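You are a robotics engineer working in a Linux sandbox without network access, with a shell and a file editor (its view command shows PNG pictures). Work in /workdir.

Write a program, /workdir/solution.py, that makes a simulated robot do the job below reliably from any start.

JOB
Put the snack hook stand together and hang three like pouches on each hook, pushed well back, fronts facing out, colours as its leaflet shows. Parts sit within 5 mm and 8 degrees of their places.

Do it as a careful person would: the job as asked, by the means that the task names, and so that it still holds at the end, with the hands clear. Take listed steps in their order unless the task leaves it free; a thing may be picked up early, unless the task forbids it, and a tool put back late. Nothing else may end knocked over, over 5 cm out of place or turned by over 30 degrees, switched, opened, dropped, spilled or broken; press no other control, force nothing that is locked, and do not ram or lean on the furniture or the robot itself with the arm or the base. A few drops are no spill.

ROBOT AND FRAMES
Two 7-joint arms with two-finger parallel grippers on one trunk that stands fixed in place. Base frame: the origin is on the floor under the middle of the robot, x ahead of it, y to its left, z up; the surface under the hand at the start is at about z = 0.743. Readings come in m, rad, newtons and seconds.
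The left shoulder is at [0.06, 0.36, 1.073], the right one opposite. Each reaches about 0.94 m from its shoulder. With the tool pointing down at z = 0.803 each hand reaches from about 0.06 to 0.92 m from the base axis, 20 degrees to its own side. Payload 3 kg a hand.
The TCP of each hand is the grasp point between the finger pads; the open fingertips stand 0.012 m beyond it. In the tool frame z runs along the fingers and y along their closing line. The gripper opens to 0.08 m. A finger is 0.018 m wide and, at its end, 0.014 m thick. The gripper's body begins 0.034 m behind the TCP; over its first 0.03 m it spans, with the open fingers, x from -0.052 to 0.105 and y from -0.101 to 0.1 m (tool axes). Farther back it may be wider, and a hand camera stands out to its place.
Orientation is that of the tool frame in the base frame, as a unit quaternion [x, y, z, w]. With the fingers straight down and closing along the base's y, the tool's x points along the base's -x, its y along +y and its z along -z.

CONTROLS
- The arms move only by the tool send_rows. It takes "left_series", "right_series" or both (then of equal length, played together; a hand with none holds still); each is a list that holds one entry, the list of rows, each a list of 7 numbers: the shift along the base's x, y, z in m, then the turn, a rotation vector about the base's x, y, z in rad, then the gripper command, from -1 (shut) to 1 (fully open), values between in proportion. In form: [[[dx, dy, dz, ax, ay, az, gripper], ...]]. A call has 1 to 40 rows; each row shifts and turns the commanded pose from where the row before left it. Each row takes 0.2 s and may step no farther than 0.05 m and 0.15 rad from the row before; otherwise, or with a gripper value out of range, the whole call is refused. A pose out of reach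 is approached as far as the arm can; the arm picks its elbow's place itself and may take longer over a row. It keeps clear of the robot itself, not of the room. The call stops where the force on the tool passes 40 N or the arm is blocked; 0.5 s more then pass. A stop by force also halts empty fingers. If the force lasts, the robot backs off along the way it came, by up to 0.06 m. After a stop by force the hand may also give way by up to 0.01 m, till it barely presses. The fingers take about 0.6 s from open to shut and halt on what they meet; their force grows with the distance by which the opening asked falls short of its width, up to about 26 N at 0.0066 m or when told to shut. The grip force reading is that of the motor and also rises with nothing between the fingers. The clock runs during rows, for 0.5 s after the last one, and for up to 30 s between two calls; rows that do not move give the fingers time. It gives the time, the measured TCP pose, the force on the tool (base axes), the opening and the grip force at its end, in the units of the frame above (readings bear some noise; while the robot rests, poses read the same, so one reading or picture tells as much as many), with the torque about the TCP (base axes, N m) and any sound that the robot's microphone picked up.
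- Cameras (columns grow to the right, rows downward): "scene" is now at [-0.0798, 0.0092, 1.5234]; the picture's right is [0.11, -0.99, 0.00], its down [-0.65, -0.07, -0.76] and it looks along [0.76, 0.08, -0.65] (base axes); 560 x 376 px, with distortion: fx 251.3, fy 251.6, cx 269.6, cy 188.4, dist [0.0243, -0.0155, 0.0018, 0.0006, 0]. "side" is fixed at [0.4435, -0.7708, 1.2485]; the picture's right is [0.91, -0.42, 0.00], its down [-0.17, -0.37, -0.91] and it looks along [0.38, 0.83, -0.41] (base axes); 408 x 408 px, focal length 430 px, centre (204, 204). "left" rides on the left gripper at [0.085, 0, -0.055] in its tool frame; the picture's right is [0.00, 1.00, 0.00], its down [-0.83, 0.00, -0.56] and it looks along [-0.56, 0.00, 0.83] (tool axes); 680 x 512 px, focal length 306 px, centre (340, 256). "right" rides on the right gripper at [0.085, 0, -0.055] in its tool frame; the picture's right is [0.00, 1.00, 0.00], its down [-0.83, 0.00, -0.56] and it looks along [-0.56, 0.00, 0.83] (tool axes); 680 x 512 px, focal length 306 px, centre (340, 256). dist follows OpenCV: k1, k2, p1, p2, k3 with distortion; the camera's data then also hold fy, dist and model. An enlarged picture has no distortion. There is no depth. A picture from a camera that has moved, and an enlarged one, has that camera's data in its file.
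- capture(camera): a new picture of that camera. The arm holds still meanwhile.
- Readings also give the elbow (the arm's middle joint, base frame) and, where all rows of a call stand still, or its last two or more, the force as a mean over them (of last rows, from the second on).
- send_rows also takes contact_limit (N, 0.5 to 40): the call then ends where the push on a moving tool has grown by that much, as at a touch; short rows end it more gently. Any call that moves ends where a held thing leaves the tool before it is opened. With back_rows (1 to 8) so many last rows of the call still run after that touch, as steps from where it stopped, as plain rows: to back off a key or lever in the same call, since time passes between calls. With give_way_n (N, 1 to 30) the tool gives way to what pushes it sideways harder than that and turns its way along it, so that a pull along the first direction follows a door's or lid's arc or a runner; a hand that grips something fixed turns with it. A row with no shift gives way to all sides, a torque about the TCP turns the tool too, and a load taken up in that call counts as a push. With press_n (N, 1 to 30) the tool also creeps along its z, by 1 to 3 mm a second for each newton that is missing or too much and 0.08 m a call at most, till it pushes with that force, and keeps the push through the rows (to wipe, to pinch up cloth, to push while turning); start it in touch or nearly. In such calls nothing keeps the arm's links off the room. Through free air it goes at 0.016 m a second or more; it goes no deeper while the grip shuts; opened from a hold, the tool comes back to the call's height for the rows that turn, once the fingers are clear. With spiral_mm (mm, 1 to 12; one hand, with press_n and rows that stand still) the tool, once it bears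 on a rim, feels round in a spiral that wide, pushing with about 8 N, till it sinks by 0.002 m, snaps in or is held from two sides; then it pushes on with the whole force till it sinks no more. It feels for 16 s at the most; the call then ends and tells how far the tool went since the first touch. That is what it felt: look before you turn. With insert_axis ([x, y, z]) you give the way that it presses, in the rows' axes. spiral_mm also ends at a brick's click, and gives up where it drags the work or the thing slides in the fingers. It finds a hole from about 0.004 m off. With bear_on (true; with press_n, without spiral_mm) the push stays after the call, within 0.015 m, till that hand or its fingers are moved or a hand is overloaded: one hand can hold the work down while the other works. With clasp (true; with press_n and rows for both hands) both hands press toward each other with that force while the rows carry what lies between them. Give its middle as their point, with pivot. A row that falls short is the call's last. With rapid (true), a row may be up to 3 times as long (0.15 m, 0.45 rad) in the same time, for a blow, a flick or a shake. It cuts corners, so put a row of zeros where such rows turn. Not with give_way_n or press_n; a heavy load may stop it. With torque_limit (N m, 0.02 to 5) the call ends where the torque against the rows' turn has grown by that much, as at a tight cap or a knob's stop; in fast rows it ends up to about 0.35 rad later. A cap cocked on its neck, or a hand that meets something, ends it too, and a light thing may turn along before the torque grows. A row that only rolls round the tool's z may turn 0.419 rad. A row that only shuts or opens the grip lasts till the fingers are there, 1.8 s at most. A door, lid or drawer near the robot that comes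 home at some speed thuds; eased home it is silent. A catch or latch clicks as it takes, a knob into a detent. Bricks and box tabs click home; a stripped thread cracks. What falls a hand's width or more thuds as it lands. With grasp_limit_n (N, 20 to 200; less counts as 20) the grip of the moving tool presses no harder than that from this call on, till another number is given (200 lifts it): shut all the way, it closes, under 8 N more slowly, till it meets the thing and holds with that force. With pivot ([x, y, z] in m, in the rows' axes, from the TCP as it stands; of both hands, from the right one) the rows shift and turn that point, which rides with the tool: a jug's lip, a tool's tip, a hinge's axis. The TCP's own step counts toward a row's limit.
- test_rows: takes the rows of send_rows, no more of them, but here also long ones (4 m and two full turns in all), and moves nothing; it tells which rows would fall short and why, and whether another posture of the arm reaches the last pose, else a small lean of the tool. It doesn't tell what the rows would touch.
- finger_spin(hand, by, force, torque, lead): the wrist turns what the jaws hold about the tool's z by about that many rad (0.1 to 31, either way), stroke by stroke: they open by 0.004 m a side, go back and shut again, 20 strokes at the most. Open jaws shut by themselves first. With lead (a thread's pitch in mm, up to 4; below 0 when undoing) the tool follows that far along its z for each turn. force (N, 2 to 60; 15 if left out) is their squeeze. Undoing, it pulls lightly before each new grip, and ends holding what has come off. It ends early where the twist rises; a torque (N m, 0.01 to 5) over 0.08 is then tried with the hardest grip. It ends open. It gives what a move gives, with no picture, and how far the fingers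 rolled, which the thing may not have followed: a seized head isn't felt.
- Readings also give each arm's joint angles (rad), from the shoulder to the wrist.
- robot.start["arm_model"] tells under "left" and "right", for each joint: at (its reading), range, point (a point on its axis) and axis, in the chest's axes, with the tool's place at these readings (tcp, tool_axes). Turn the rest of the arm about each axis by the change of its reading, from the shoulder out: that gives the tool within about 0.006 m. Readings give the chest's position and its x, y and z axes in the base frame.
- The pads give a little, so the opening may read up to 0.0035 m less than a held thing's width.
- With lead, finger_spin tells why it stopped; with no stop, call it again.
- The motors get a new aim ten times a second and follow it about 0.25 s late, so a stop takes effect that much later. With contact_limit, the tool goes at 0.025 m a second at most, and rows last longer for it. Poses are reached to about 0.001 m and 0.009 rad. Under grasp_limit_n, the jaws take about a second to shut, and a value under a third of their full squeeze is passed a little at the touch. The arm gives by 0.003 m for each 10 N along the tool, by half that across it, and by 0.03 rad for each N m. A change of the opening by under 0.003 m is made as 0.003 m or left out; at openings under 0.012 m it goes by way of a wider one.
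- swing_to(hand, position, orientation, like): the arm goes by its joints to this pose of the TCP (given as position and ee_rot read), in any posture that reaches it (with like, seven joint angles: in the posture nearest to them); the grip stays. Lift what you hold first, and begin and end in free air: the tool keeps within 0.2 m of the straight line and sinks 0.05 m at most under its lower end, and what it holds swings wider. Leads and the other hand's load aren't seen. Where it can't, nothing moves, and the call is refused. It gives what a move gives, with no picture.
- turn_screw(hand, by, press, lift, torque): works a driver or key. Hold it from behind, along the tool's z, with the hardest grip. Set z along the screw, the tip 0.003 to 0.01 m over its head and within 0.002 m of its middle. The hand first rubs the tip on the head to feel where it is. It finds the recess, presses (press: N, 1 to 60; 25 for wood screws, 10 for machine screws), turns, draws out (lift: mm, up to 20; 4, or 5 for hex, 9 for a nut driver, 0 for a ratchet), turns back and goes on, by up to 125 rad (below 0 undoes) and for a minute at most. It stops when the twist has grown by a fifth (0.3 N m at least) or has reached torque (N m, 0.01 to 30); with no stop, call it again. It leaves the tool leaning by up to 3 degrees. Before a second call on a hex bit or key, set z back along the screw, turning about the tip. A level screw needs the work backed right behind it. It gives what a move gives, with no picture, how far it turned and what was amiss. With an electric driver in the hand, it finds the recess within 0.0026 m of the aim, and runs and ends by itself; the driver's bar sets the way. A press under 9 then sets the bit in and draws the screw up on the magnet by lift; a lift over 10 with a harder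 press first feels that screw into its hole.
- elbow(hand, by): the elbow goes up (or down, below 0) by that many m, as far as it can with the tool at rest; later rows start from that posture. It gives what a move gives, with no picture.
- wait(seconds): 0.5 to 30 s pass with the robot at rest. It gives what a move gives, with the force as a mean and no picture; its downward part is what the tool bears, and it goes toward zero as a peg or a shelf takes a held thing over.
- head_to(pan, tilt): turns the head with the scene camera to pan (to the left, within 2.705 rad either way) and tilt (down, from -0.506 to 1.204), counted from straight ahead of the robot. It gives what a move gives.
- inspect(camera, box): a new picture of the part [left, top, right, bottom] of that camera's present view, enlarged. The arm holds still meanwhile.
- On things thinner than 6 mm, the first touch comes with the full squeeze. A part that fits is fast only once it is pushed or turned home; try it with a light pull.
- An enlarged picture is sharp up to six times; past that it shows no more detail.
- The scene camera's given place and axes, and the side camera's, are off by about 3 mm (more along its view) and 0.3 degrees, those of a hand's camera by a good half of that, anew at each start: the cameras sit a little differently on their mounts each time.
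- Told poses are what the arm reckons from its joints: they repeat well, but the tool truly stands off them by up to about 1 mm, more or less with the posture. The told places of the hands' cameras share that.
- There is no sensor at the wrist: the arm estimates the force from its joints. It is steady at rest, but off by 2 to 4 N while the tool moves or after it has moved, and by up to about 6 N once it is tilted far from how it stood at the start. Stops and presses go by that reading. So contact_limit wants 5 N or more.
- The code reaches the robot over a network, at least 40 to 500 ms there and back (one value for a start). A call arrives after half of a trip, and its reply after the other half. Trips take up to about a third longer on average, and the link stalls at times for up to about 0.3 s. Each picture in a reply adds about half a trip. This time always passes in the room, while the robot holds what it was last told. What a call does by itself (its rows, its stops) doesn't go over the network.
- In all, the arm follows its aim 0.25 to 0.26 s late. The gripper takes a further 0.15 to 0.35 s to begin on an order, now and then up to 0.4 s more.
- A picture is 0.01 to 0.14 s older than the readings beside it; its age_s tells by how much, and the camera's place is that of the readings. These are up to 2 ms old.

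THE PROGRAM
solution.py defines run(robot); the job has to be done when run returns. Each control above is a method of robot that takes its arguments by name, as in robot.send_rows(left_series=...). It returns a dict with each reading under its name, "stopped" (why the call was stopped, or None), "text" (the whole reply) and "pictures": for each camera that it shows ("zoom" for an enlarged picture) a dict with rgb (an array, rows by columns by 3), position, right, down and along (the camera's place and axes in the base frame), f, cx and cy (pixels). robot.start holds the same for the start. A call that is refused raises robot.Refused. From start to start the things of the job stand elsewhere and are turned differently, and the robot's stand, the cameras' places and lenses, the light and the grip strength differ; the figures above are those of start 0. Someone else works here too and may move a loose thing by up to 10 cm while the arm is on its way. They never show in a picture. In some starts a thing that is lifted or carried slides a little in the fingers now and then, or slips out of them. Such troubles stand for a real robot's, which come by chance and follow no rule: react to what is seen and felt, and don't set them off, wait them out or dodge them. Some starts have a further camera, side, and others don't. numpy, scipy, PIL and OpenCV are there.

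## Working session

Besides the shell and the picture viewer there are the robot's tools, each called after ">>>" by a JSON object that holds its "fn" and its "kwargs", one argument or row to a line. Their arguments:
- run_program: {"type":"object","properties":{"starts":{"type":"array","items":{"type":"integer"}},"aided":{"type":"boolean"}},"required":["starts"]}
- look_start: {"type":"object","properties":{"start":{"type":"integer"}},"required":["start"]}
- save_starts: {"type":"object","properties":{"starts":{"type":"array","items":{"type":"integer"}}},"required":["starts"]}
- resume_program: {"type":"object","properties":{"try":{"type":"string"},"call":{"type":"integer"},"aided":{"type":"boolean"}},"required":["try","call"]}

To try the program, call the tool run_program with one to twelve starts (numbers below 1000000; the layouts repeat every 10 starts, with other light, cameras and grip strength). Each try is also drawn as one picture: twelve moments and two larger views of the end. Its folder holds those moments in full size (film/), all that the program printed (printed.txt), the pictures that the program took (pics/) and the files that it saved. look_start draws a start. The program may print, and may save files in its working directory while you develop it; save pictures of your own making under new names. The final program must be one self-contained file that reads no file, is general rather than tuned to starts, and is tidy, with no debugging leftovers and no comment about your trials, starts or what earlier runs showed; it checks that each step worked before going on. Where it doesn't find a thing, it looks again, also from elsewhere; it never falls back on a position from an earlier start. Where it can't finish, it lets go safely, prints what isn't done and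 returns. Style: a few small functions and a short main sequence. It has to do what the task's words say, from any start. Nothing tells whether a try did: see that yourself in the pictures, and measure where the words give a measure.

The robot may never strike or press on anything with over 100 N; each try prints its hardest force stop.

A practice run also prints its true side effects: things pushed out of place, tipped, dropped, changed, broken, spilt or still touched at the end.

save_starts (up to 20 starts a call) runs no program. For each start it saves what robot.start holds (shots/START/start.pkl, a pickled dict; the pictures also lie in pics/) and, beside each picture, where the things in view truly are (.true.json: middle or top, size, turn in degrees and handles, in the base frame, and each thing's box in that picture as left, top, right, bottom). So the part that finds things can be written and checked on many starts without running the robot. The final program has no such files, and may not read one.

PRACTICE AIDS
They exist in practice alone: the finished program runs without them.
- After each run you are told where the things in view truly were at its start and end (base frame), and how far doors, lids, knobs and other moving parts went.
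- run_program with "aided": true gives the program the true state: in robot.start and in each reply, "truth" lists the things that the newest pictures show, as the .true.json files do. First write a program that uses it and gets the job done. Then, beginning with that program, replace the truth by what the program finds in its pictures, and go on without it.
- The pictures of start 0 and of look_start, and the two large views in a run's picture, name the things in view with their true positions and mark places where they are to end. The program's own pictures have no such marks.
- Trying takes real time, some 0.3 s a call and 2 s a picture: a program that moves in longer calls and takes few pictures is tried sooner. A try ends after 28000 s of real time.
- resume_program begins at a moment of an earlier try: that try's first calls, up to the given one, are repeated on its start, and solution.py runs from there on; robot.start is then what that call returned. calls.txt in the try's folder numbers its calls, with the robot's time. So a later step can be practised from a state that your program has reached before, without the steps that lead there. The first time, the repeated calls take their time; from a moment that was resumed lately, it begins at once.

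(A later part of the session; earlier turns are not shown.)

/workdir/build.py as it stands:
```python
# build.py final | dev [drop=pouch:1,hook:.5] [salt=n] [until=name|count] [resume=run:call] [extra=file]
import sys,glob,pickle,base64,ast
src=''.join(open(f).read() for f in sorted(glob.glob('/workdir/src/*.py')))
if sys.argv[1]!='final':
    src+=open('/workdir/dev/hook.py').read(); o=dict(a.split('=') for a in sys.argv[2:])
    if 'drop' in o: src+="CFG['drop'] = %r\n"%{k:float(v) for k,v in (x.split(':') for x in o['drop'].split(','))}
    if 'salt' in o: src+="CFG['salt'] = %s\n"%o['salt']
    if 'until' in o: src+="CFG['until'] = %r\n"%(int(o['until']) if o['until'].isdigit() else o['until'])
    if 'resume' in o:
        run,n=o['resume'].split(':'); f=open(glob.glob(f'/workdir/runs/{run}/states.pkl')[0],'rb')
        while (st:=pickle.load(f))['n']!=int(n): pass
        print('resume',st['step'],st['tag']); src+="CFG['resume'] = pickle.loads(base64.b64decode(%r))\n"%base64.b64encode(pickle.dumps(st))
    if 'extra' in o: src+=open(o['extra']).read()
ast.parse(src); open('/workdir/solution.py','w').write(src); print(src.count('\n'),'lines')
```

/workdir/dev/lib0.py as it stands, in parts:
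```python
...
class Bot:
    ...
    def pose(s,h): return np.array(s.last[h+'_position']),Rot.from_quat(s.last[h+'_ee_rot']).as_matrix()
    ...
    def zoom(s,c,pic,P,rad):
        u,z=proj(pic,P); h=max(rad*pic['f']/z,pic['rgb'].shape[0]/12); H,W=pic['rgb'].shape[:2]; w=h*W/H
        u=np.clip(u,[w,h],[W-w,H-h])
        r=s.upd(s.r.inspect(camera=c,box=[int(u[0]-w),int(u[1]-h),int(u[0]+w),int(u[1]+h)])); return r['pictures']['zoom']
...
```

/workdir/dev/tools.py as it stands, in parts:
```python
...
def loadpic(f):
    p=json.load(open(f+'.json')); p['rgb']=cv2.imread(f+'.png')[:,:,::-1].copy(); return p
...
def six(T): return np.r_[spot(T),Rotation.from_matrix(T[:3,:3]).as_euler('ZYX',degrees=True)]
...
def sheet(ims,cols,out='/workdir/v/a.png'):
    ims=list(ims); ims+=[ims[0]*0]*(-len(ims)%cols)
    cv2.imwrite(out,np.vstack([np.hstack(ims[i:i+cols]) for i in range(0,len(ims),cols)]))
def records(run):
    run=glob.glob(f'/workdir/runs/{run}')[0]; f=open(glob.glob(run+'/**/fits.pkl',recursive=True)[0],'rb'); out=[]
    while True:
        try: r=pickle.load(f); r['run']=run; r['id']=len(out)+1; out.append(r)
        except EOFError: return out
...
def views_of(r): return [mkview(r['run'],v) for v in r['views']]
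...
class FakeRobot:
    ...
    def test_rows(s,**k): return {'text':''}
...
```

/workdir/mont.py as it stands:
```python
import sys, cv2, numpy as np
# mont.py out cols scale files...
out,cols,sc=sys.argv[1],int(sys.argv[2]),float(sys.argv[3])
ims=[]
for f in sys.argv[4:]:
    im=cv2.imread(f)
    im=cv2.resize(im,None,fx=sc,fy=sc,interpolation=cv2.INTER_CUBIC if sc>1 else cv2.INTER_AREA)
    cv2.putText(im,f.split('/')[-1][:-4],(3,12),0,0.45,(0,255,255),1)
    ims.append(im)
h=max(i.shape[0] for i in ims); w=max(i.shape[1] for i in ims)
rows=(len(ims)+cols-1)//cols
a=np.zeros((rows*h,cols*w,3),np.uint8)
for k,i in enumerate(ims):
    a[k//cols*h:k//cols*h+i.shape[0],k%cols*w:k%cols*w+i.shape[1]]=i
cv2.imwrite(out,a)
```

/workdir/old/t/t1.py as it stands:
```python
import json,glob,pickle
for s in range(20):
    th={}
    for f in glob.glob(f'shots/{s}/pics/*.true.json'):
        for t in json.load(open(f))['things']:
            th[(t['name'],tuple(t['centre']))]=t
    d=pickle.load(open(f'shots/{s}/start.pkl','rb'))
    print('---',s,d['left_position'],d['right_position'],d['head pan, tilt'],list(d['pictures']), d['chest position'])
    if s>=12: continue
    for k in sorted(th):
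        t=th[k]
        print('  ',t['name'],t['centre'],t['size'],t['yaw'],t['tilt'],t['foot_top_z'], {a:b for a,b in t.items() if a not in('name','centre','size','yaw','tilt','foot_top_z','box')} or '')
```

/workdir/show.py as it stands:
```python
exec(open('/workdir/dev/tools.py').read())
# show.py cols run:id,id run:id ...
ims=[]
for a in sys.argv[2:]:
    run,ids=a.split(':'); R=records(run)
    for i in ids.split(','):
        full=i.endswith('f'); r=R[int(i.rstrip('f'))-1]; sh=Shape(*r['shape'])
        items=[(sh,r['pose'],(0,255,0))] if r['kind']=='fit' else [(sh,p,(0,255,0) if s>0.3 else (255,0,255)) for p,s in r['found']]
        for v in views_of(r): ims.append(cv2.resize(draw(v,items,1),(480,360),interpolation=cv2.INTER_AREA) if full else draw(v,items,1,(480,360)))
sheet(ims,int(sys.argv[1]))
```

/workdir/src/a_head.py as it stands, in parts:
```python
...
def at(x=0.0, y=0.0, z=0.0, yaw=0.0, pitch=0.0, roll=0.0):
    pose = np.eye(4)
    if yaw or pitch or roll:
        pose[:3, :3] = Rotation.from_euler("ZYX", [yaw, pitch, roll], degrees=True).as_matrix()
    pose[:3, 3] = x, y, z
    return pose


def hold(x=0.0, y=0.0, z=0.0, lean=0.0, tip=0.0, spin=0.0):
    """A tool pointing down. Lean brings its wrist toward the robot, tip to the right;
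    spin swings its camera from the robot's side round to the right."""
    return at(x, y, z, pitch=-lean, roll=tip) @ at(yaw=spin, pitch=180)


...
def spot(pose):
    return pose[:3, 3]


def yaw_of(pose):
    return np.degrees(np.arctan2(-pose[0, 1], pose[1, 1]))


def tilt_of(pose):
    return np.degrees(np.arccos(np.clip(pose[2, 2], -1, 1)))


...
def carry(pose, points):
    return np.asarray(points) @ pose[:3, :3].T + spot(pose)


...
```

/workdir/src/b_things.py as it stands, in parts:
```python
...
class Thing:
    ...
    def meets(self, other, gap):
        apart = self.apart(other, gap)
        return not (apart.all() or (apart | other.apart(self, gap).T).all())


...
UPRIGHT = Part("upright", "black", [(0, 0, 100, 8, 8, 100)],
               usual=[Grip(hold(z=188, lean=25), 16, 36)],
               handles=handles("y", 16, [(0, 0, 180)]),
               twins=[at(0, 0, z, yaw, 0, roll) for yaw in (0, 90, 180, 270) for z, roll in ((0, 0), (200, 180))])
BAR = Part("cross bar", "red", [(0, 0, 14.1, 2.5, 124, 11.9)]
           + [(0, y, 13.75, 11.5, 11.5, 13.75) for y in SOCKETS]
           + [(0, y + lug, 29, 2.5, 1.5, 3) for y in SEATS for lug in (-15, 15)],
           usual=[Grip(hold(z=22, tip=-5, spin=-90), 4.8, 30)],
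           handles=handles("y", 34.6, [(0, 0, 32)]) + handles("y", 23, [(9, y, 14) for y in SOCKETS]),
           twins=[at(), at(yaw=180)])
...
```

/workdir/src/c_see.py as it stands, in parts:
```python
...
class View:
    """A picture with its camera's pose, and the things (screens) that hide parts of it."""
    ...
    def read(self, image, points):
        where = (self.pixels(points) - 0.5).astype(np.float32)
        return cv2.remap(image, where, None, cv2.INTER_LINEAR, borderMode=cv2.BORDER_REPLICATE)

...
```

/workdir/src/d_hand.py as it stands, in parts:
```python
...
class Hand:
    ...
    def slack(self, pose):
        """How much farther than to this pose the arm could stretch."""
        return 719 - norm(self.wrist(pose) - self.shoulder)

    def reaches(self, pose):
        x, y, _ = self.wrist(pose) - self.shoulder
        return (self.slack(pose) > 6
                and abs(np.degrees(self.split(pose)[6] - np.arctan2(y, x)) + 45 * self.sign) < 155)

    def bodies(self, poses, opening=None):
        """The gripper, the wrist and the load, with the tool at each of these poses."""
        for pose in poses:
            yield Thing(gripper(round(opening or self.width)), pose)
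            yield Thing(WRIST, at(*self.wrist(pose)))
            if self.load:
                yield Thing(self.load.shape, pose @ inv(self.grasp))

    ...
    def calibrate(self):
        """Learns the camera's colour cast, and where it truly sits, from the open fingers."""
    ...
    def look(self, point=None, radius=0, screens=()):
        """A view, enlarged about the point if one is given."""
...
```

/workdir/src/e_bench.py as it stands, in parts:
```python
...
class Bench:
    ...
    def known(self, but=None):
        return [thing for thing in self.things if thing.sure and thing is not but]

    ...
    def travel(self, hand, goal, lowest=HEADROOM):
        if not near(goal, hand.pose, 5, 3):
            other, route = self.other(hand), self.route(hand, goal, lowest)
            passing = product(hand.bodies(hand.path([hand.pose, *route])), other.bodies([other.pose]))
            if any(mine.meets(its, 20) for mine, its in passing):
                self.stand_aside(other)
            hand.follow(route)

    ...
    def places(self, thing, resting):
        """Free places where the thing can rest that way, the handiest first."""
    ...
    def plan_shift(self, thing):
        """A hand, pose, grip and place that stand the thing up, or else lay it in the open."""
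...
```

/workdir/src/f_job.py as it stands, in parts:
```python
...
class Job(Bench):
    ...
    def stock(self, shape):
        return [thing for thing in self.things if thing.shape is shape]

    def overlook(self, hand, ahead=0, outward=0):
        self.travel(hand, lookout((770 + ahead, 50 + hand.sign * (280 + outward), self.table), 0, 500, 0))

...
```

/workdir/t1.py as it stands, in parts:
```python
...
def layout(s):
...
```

```bash
cd /workdir; grep -E "^RANK" runs/026_start41/printed.txt | head -26 | sed 's/ at \[[^]]*\]//; s/  */ /g' | cut -c1-100 | sed -n '3,12p'; grep -A12 "^Plan #122" runs/026_start41/printed.txt | cut -c1-120;  grep -B7 -m1 "fell short" runs/026_start41/printed.txt | cut -c1-150; grep -B6 -m1 "fell short" runs/026_start43/printed.txt | cut -c1-150; python show.py 3 026_start41:104,109,133,151,166,7f
```

```text
RANK 7 search green pouch 3s 0.65 0.64 0.60 0.57 0.31 err[-0.2 -0. 0.5 -2.6 0. 0. ] tilt 0
RANK 8 search red pouch 3s 0.60 0.59 0.44 0.26 0.23 err[-0.7 -0.2 0.5 -0.7 0. 0. ] tilt 0
RANK 9 search yellow pouch 3s 0.54 0.49 0.47 0.47 0.26 err[-0.8 0.4 0.5 -0.4 0. 0. ] tilt 0
RANK 10 search green pouch 3s 0.64 0.59 0.53 0.41 0.34 err[-0.9 -0.2 0.5 -1.3 0. 0. ] tilt 0
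RANK 11 search red pouch 3s 0.55 0.53 0.43 0.42 0.37 err[ 0.1 -0.2 0.5 -0.6 0. 0. ] tilt 0
RANK 12 search yellow pouch 3s 0.63 0.57 0.40 0.25 0.25 err[-1. 0.2 0.5 -3. 0. 0. ] tilt 0
RANK 13 search green pouch 3s 0.65 0.63 0.32 0.30 0.21 err[-0.2 -0.9 0.5 1.4 0. 0. ] tilt 0
RANK 14 search red pouch 3s 0.68 0.61 0.25 0.25 0.23 err[-0.5 -1.1 0.5 0. 0. 0. ] tilt 0
RANK 15 search yellow pouch 3s 0.64 0.63 0.40 0.36 0.31 err[-0.7 -0.4 0.5 1.6 0. 0. ] tilt 0
RANK 16 search green pouch 3s 0.65 0.63 0.61 0.57 0.31 err[-0.2 -0.3 0.5 -3.4 0. 0. ] tilt 0
Plan #122 4s cross bar left w35 from [923. 383.  14.] tilt 0 tool 26 -> [682.  38.] yaw -1 tilt 0 tool 27
  #123 293s L make_ready/shift/grip n3 p[ 748.5  492.2 1023.4] F[ 0.9 -1.6 -0.8] w57.0  
  #124 297s L make_ready/shift/travel n18 p[ 923.5  382.4 1024. ] F[ 0.4 -0.8 -0.8] w57.0  
  #125 300s L make_ready/shift/travel n5 p[922.4 382.7 820.5] F[-0.3 -0.9 -1.1] w57.0  
  #126 301s L shift/feel/trim n2 p[922.1 382.6 796.7] F[ 0.6 -0.5  0.4] w57.0  
  #127 302s L shift/feel/trim n1 p[923.1 382.7 796. ] F[-1.  -1.1  0.6] w57.0  
  #128 303s L shift/feel/trim n1 p[923.1 383.1 795.8] F[-0.5 -1.   0.4] w57.0  
  #129 306s L make_ready/shift/feel n9 p[922.6 381.6 778.7] F[ 1.  -1.1  0.2] w57.0  
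  #130 308s L shift/take/grip n3 p[922.6 381.6 779. ] F[ 0.9 -1.2  0.4] w0.0  
Trouble with bringing the cross bar within reach: the grasp missed the cross bar
Regroup #130
  #131 310s L free_fingers/release/grip n3 p[922.6 381.6 778.9] F[ 0.9 -1.1  0.3] w10.0  
  #132 312s L free_fingers/release/rise n5 p[922.6 381.7 814.4] F[ 0.8 -0.8 -0.2] w10.0  
  #697 1412s R attempt/hang_pouch/thread n10 p[634.7  80.7 938.1] F[-1.6 -0.2 -0.2] w2.0  
FIT 176 thread hook's tip 0.86 at [775.8 115.4 931.4  -1.7  -5.7  -0. ] d [-5.8  0.   0.   0.3 -1.5 -0. ] err[ 0.  -0.3  0.5  0.3  1.3  0. ] tilt 7
FIT 177 thread green pouch 0.65 at [635.7 103.8 930.7  -2.2   0.1  -0.5] d [ 0.   1.6  0.3 -0.   0.  -0.4] err[ 1.8 -1.2 -0.3 -0.2  0.1 -0.5] tilt 0
  #700 1416s R hang_pouch/thread/trim n2 p[650.   91.9 935.5] F[-2.7 -0.5  0.8] w2.0  !!REACH
  #701 1417s R hang_pouch/thread/trim n1 p[650.   92.  935.4] F[-2.3 -0.6  0.7] w2.0  !!REACH
  #702 1418s R hang_pouch/thread/trim n1 p[650.8  90.9 935.3] F[-2.5 -0.5  0.4] w2.0  !!REACH
  #703 1420s R attempt/hang_pouch/thread n3 p[630.9  96.4 930.5] F[-1.4 -0.4  0.9] w2.0  
Trouble with pouch 3 on hook 1: the right hand fell short
FIT 112 thread hook's tip 0.82 at [766.7 218.3 933.7   6.5  -3.3   0.1] d [ 6.8  0.   0.  -0.2 -1.   0. ] err[ 5.7  2.   1.8 -1.5  1.7 -0.1] tilt 5 !!
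FIT 113 thread green pouch 0.68 at [626.9 116.  944.8   7.7   0.   -1.5] d [ 0.  -3.9 -1.3 -0.   0.  -1.2] err[ 0.7 -1.1 -2.2 -0.3  0.  -1.5] tilt 1
  #497 818s R hang_pouch/thread/trim n7 p[630.8  97.1 954.1] F[-2.2 -0.2 -2.1] w2.0  !!REACH
  #498 818s R hang_pouch/thread/trim n7 p[630.8  97.1 954.2] F[-2.5 -0.1 -2.2] w2.0  !!REACH
  #499 819s R hang_pouch/thread/trim n7 p[632.2  96.3 954.4] F[-2.8 -0.2 -1.6] w2.0  !!REACH
  #500 820s R attempt/hang_pouch/thread n12 p[632.8  96.9 954.2] F[-3.2  0.2 -1.7] w2.0  !!REACH
Trouble with pouch 2 on hook 1: the right hand fell short
```

View /workdir/v/a.png

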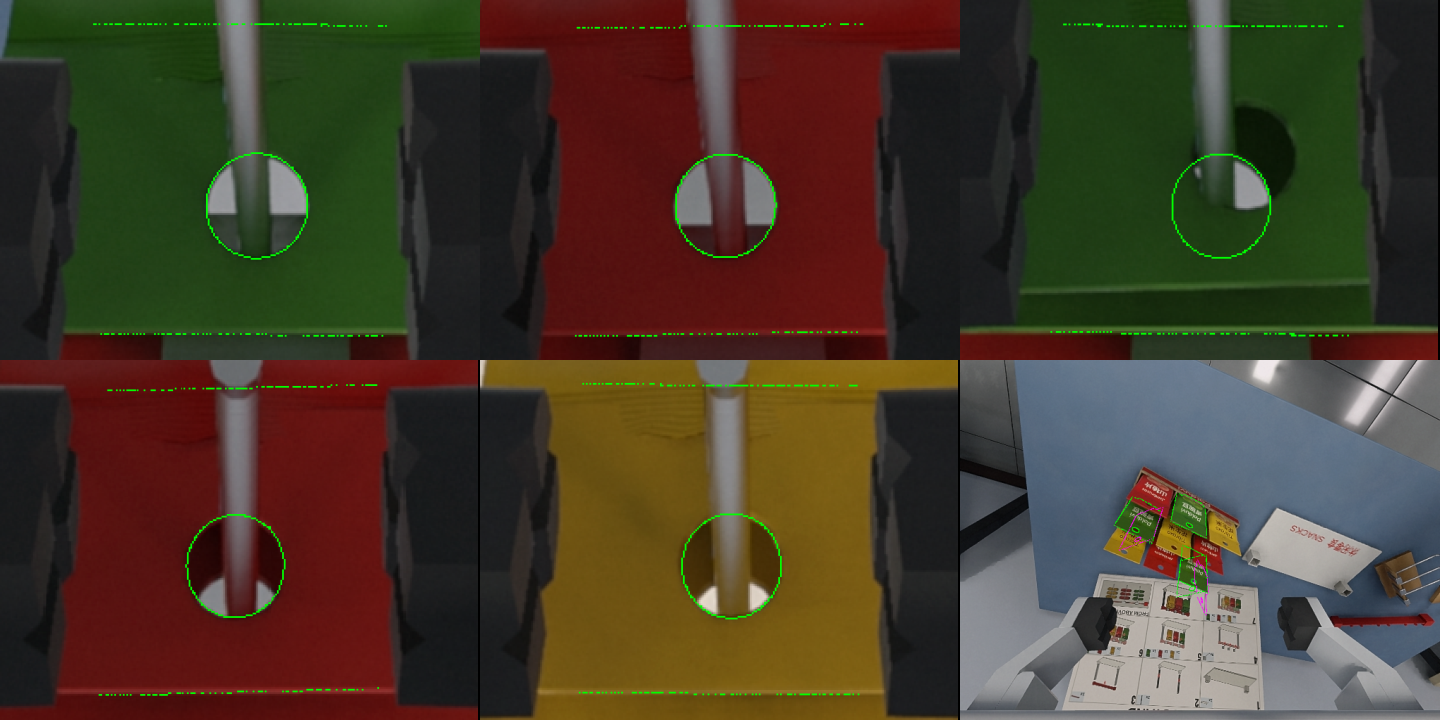

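```bash
cd /workdir; cat > dev/x4.py <<'E'
def _run(robot, job):
    r = robot.start; print({k: v for k, v in r.items() if 'joint' in k or 'elbow' in k or 'position' in k}); print(r['text'][-400:])
    print(robot.test_rows(right_series=[[[0, 0.03, 0, 0, 0, 0, -1]] * 3])['text'])
    robot.capture(camera='scene')
E
python build.py dev extra=dev/x4.py; grep -B14 -m1 "^FIT 112" runs/026_start43/printed.txt | cut -c1-120 | grep -v FIT; grep -c "REACH" runs/026_start43/printed.txt; grep "REACH" runs/026_start4[13]/printed.txt | cut -c20-130 | awk '{print $2,$4,$5}' | tr '\n' ';'
```

```text
1220 lines
  #481 799s R fetch/pick/travel n16 p[ 740.8 -272.6 1027.2] F[-2.6 -1.1 -1.1] w28.0  
  #482 800s R fetch/pick/travel n3 p[ 741.9 -271.4  934.4] F[-1.5 -2.6 -1.8] w28.0  
  #484 802s R fetch/pick/trim n5 p[ 774.9 -263.1  882.6] F[-2.1 -1.1  0.8] w28.0  
  #485 803s R fetch/pick/trim n1 p[ 775.2 -263.4  884.1] F[-2.1 -0.9 -0.3] w28.0  
  #486 804s R fetch/pick/trim n1 p[ 774.6 -262.4  883.1] F[-2.7 -1.3  0. ] w28.0  
  #487 805s R fetch/pick/trim n4 p[ 774.7 -263.4  853.5] F[-1.6 -1.4 -0.1] w28.0  
  #488 806s R fetch/pick/trim n1 p[ 774.8 -263.3  853.7] F[-1.5 -1.4 -0.1] w28.0  
  #489 807s R fetch/pick/trim n1 p[ 775.6 -261.9  853.6] F[-2.4 -2.1 -0.9] w28.0  
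  #490 808s R pick/take/grip n3 p[ 775.7 -262.2  853.7] F[-2.3 -2.3 -0.2] w2.0  
  #491 810s R fetch/pick/rise n5 p[ 775.4 -262.6  893.4] F[-0.6 -1.4 -2.8] w2.0  
  #492 812s R hang_pouch/thread/travel n3 p[ 775.7 -262.4  982.2] F[-0.1 -1.6 -1.7] w2.0  
  #493 814s R hang_pouch/thread/travel n7 p[ 657.5 -116.4  981.7] F[-1.5 -1.9 -0.5] w2.0  
  #494 816s R attempt/hang_pouch/thread n10 p[629.3  98.1 953.7] F[-1.5 -0.8 -1.7] w2.0  !!REACH
23
#700 R hang_pouch/thread/trim;#701 R hang_pouch/thread/trim;#702 R hang_pouch/thread/trim;#714 R hang_pouch/thread/trim;#715 R hang_pouch/thread/trim;#716 R hang_pouch/thread/trim;#728 R hang_pouch/thread/trim;#729 R hang_pouch/thread/trim;#730 R hang_pouch/thread/trim;#742 R hang_pouch/thread/trim;#743 R hang_pouch/thread/trim;#744 R hang_pouch/thread/trim;#494 R attempt/hang_pouch/thread;#497 R hang_pouch/thread/trim;#498 R hang_pouch/thread/trim;#499 R hang_pouch/thread/trim;#500 R attempt/hang_pouch/thread;#502 R survey/overlook/travel;#508 R attempt/hang_pouch/thread;#511 R hang_pouch/thread/trim;#512 R hang_pouch/thread/trim;#513 R hang_pouch/thread/trim;#514 R attempt/hang_pouch/thread;#516 R survey/overlook/travel;#522 R attempt/hang_pouch/thread;#525 R hang_pouch/thread/trim;#526 R hang_pouch/thread/trim;#527 R hang_pouch/thread/trim;#528 R attempt/hang_pouch/thread;#530 R survey/overlook/travel;#536 R attempt/hang_pouch/thread;#539 R hang_pouch/thread/trim;#540 R hang_pouch/thread/trim;#541 R hang_pouch/thread/trim;#542 R attempt/hang_pouch/thread;
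```

>>> {"fn": "resume_program", "kwargs": {
  "try": "026_start43",
  "call": 497
}}

```text
start 43: the program ran to its end; ended at 818 s after 2 calls; force stops 0; side effects: hanging peas is still touched; picture: runs/027_start43/film.png
truly, at the start (base frame, m): hook stand base middle [0.815, 0.141, 0.761], turned -82.0 degrees; square upright middle [0.657, 0.586, 0.854], turned -111.0 degrees; square upright middle [0.636, 0.53, 0.854], turned -111.0 degrees; cross bar middle [0.947, 0.402, 0.758], turned -101.0 degrees; display hook middle [0.579, 0.415, 0.775], turned -72.0 degrees; pea snack pouch middle [0.694, -0.189, 0.803], turned -73.0 degrees; pea snack pouch middle [0.768, -0.243, 0.803], turned -73.0 degrees; pea snack pouch middle [0.779, -0.087, 0.803], turned -73.0 degrees; display hook middle [0.594, 0.368, 0.775], turned -72.0 degrees; haw sweet pouch middle [0.715, -0.259, 0.803], turned -73.0 degrees; haw sweet pouch middle [0.726, -0.103, 0.803], turned -73.0 degrees; haw sweet pouch middle [0.8, -0.157, 0.803], turned -73.0 degrees; display hook middle [0.61, 0.32, 0.775], turned -72.0 degrees; peanut snack pouch middle [0.673, -0.119, 0.803], turned -73.0 degrees; peanut snack pouch middle [0.747, -0.173, 0.803], turned -73.0 degrees; peanut snack pouch middle [0.821, -0.227, 0.803], turned -73.0 degrees
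truly, at the end (base frame, m): hook stand base middle [0.722, 0.13, 0.761], turned -82.0 degrees; square upright middle [0.754, 0.271, 0.85], turned -82.0 degrees; square upright middle [0.79, 0.004, 0.85], turned -82.0 degrees; cross bar middle [0.772, 0.138, 0.942], turned 98.0 degrees; display hook middle [0.711, 0.211, 0.938], turned -82.0 degrees; pea snack pouch middle [0.745, 0.216, 0.886], turned -84.0 degrees; pea snack pouch middle [0.628, 0.116, 0.904], turned -82.0 degrees; pea snack pouch middle [0.779, -0.087, 0.803], turned -73.0 degrees; display hook middle [0.722, 0.131, 0.938], turned -82.0 degrees; haw sweet pouch middle [0.755, 0.137, 0.886], turned -83.0 degrees; haw sweet pouch middle [0.726, -0.103, 0.803], turned -73.0 degrees; haw sweet pouch middle [0.8, -0.157, 0.803], turned -73.0 degrees; display hook middle [0.733, 0.052, 0.938], turned -82.0 degrees; peanut snack pouch middle [0.767, 0.055, 0.886], turned -83.0 degrees; peanut snack pouch middle [0.747, -0.173, 0.803], turned -73.0 degrees; peanut snack pouch middle [0.821, -0.227, 0.803], turned -73.0 degrees
```

```bash
cd /workdir; head -12 runs/027_start43/printed.txt | cut -c1-700 | grep -v "^ *$"; python mont.py v/a.png 2 1.3 runs/027_start43/pics/*scene.png runs/027_start43/film/$(ls runs/027_start43/film | tail -1)
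```

```text
{'left_position': [0.4634, 0.2875, 1.0511], 'left_joint angles': [0.031, -0.609, 0.237, 2.899, 0.799, 0.293, -0.848], 'left_elbow': [-0.0559, 0.344, 1.3781], 'right_position': [0.631, 0.0971, 0.9542], 'right_joint angles': [2.861, -1.457, -1.559, 1.466, -1.304, 1.326, -0.536], 'right_elbow': [0.3841, -0.3679, 1.11], "right joints allow a turn about the tool's z of": [2.618, -2.967], 'chest position': [-0.0002, -0.0001, 1.073]}
 1.326, -0.536]
right_elbow: [0.3841, -0.3679, 1.11]
right hand out of reach, approached as far as the arm can: row 1 (row 1: joint 1 at its end (1 is at the shoulder); short by 0.013 m and 0.0 rad)
right joints allow a turn about the tool's z of: [2.618, -2.967]
chest position: [-0.0002, -0.0001, 1.073]
chest axes: [[1.0, 0.0, 0.0], [0.0, 1.0, 0.0], [0.0, 0.0, 1.0]]
head pan, tilt: [0.349, 0.648]
  #1 test right hand would fall short: row 1, 2, 3 (row 1: joint 1 at its end (1 is at the shoulder); short by 0.03 m and 0.0 rad; another posture of the arm reaches the last pose)
right hand would fall short: row 1, 2, 3 (row 1: joint 1 at its end (1 is at the shoulder); short by 0.03 m and 0.0 rad; another posture of the arm reaches the last pose)
```

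View /workdir/v/a.png

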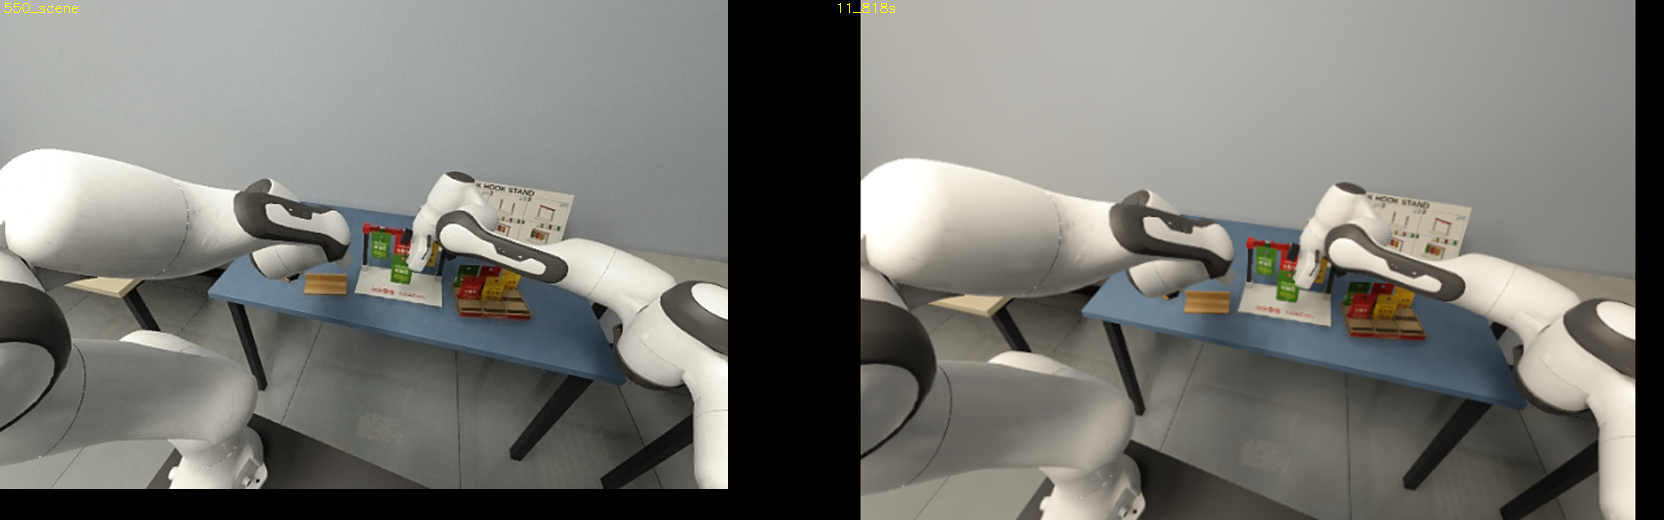

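```bash
cd /workdir; grep -A14 CRASH runs/026_start41/printed.txt | tail -4 | cut -c1-150
cat > dev/x4.py <<'E'
def _run(robot, job):
    h = job.right; job.overlook(h); h.calibrate()
    job.travel(h, hold(800, -175, 743 + 190, spin=180))
    h.look((765, -175, 743 + 60), 110)
    r = robot.swing_to(hand='left', position=list(spot(job.left.pose) / 1000), orientation=[0, 1, 0, 0], like=[1, 0, -1, 2, 0, 1, 0]); print(r['text'][:900])
    r = robot.swing_to(hand='left', position=list(spot(job.left.pose) / 1000), orientation=[0, 1, 0, 0], like=[0, 0, 0, 2, 0, 1, 0]); print(r['t'], r['left_joint angles'])
E
python build.py dev extra=dev/x4.py
cat > t2.py <<'E'
exec(open('t1.py').read())
j=layout(3); u=j.stock(UPRIGHT); bar,=j.stock(BAR); u[0].pose=j.base.pose@at(50,-135,8)
h,p,g,pl=j.plan_shift(bar); print(six(p),(p@g.pose)[:3,:3])
for yaw in(0,180):
  tool=j.base.pose@at(-45,0,8,yaw)@g.pose; print(tilt_of(tool),h.slack(tool),h.reaches(tool))
  for z in range(0,280,25):
    for b in h.bodies([at(z=z)@tool],57):
        for o in j.known(bar):
            if b.meets(o,3): print(z,b.shape.name,o.shape.name,spot(b.pose))
print([round(yaw_of(q)) for q in j.places(bar,at())[:12]])
E
python t2.py
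```

```text
    self.put_down(hand, next(place for resting in RESTING for place in self.places(hand.load, resting)
                        ~~~~^^^^^^^^^^^^^^^^^^^^^^^^^^^^^^^^^^^^^^^^^^^^^^^^^^^^^^^^^^^^^^^^^^^^^^^^^^
                             if self.suits(hand, place @ hand.grasp, grip)))
                             ^^^^^^^^^^^^^^^^^^^^^^^^^^^^^^^^^^^^^^^^^^^^^^
1222 lines
[947. 402. 737. -11.   0.   0.] [[ 0.69 -0.19  0.69]
 [-0.13 -0.98 -0.13]
 [ 0.71 -0.   -0.71]]
135.0 230.41004890827872 True
135.0 -1.7485876051014202 False
[-52, 68, -82, 98, -112, 128, 0]
```

>>> {"fn": "run_program", "kwargs": {
  "starts": [44],
  "aided": true
}}

```text
start 44: the program ran to its end; ended at 16 s after 8 calls; force stops 0; side effects: none; picture: runs/028_start44/film.png
truly, at the start (base frame, m): hook stand base middle [0.808, 0.138, 0.752], turned -90.0 degrees; square upright middle [0.734, 0.606, 0.845], turned -108.0 degrees; square upright middle [0.715, 0.549, 0.845], turned -108.0 degrees; cross bar middle [0.846, 0.477, 0.749], turned -81.0 degrees; display hook middle [0.67, 0.455, 0.767], turned -82.0 degrees; pea snack pouch middle [0.657, -0.177, 0.794], turned -88.0 degrees; pea snack pouch middle [0.715, -0.248, 0.794], turned -88.0 degrees; pea snack pouch middle [0.765, -0.101, 0.794], turned -88.0 degrees; display hook middle [0.677, 0.405, 0.767], turned -82.0 degrees; haw sweet pouch middle [0.66, -0.25, 0.794], turned -88.0 degrees; haw sweet pouch middle [0.71, -0.102, 0.794], turned -88.0 degrees; haw sweet pouch middle [0.767, -0.173, 0.794], turned -88.0 degrees; display hook middle [0.684, 0.356, 0.767], turned -82.0 degrees; peanut snack pouch middle [0.655, -0.104, 0.794], turned -88.0 degrees; peanut snack pouch middle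 [0.712, -0.175, 0.794], turned -88.0 degrees; peanut snack pouch middle [0.77, -0.246, 0.794], turned -88.0 degrees
truly, at the end (base frame, m): hook stand base middle [0.808, 0.138, 0.752], turned -90.0 degrees; square upright middle [0.734, 0.606, 0.845], turned -108.0 degrees; square upright middle [0.715, 0.549, 0.845], turned -108.0 degrees; cross bar middle [0.846, 0.477, 0.749], turned -81.0 degrees; display hook middle [0.67, 0.455, 0.767], turned -82.0 degrees; pea snack pouch middle [0.657, -0.177, 0.794], turned -88.0 degrees; pea snack pouch middle [0.715, -0.248, 0.794], turned -88.0 degrees; pea snack pouch middle [0.765, -0.101, 0.794], turned -88.0 degrees; display hook middle [0.677, 0.405, 0.767], turned -82.0 degrees; haw sweet pouch middle [0.66, -0.25, 0.794], turned -88.0 degrees; haw sweet pouch middle [0.71, -0.102, 0.794], turned -88.0 degrees; haw sweet pouch middle [0.767, -0.173, 0.794], turned -88.0 degrees; display hook middle [0.684, 0.356, 0.767], turned -82.0 degrees; peanut snack pouch middle [0.655, -0.104, 0.794], turned -88.0 degrees; peanut snack pouch middle [0.712, -0.175, 0.794], turned -88.0 degrees; peanut snack pouch middle [0.77, -0.246, 0.794], turned -88.0 degrees
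```

```bash
cd /workdir; grep -E "joint angles|^[0-9]|CRASH|Refused" runs/028_start44/printed.txt | cut -c1-200; cp runs/028_start44/pics/*zoom.png v/a.png
```

```text
left_joint angles: [0.668, -0.234, -0.497, 2.536, -0.154, 0.817, 0.29]
right_joint angles: [-0.18, 0.977, 0.721, 1.121, -0.614, 1.248, -2.642]
15.6 [0.086, -0.208, 0.087, 2.538, 0.028, 0.81, 0.154]
```

View /workdir/v/a.png

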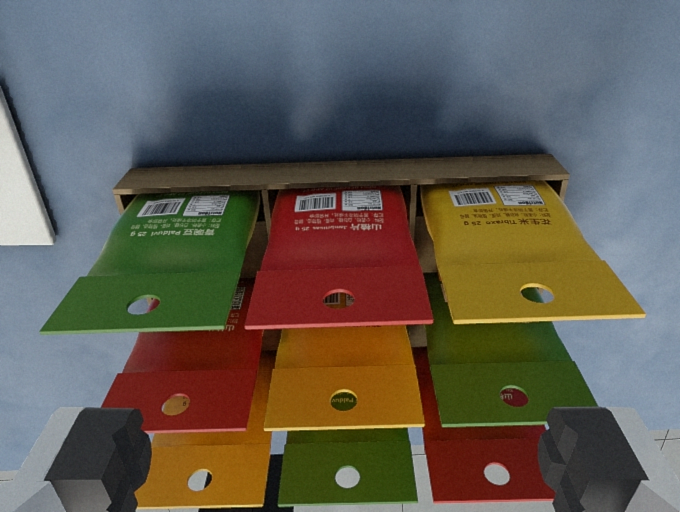

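```bash
cd /workdir; cat > t2.py <<'E'
exec(open('/workdir/dev/tools.py').read())
v=View(loadpic(glob.glob('runs/028_start44/pics/*zoom.png')[0][:-4]),0,160.)
ims=[]
G=lambda x:np.array([[(x,y,z) for y in np.arange(-40,40,.25)] for z in np.arange(20,-105,-.25)])
def add(v,p,x):
    im=np.clip(v.read(v.rgb,carry(p,G(x)))*170,0,255).astype(np.uint8)[:,:,::-1].copy()
    for z in(0,-60,-70,-80): im[int((20-z)*4),::5]=(255,255,0)
    ims.append(im)
for c in((765,-101),(767,-173),(770,-246)): add(v,at(*c,794+43,2),8)
r=records('026_start41')[122]
for v in views_of(r): add(v,r['found'][0][0],8)
sheet(ims,5)
E
python t2.py
```

```text
(no output)
```

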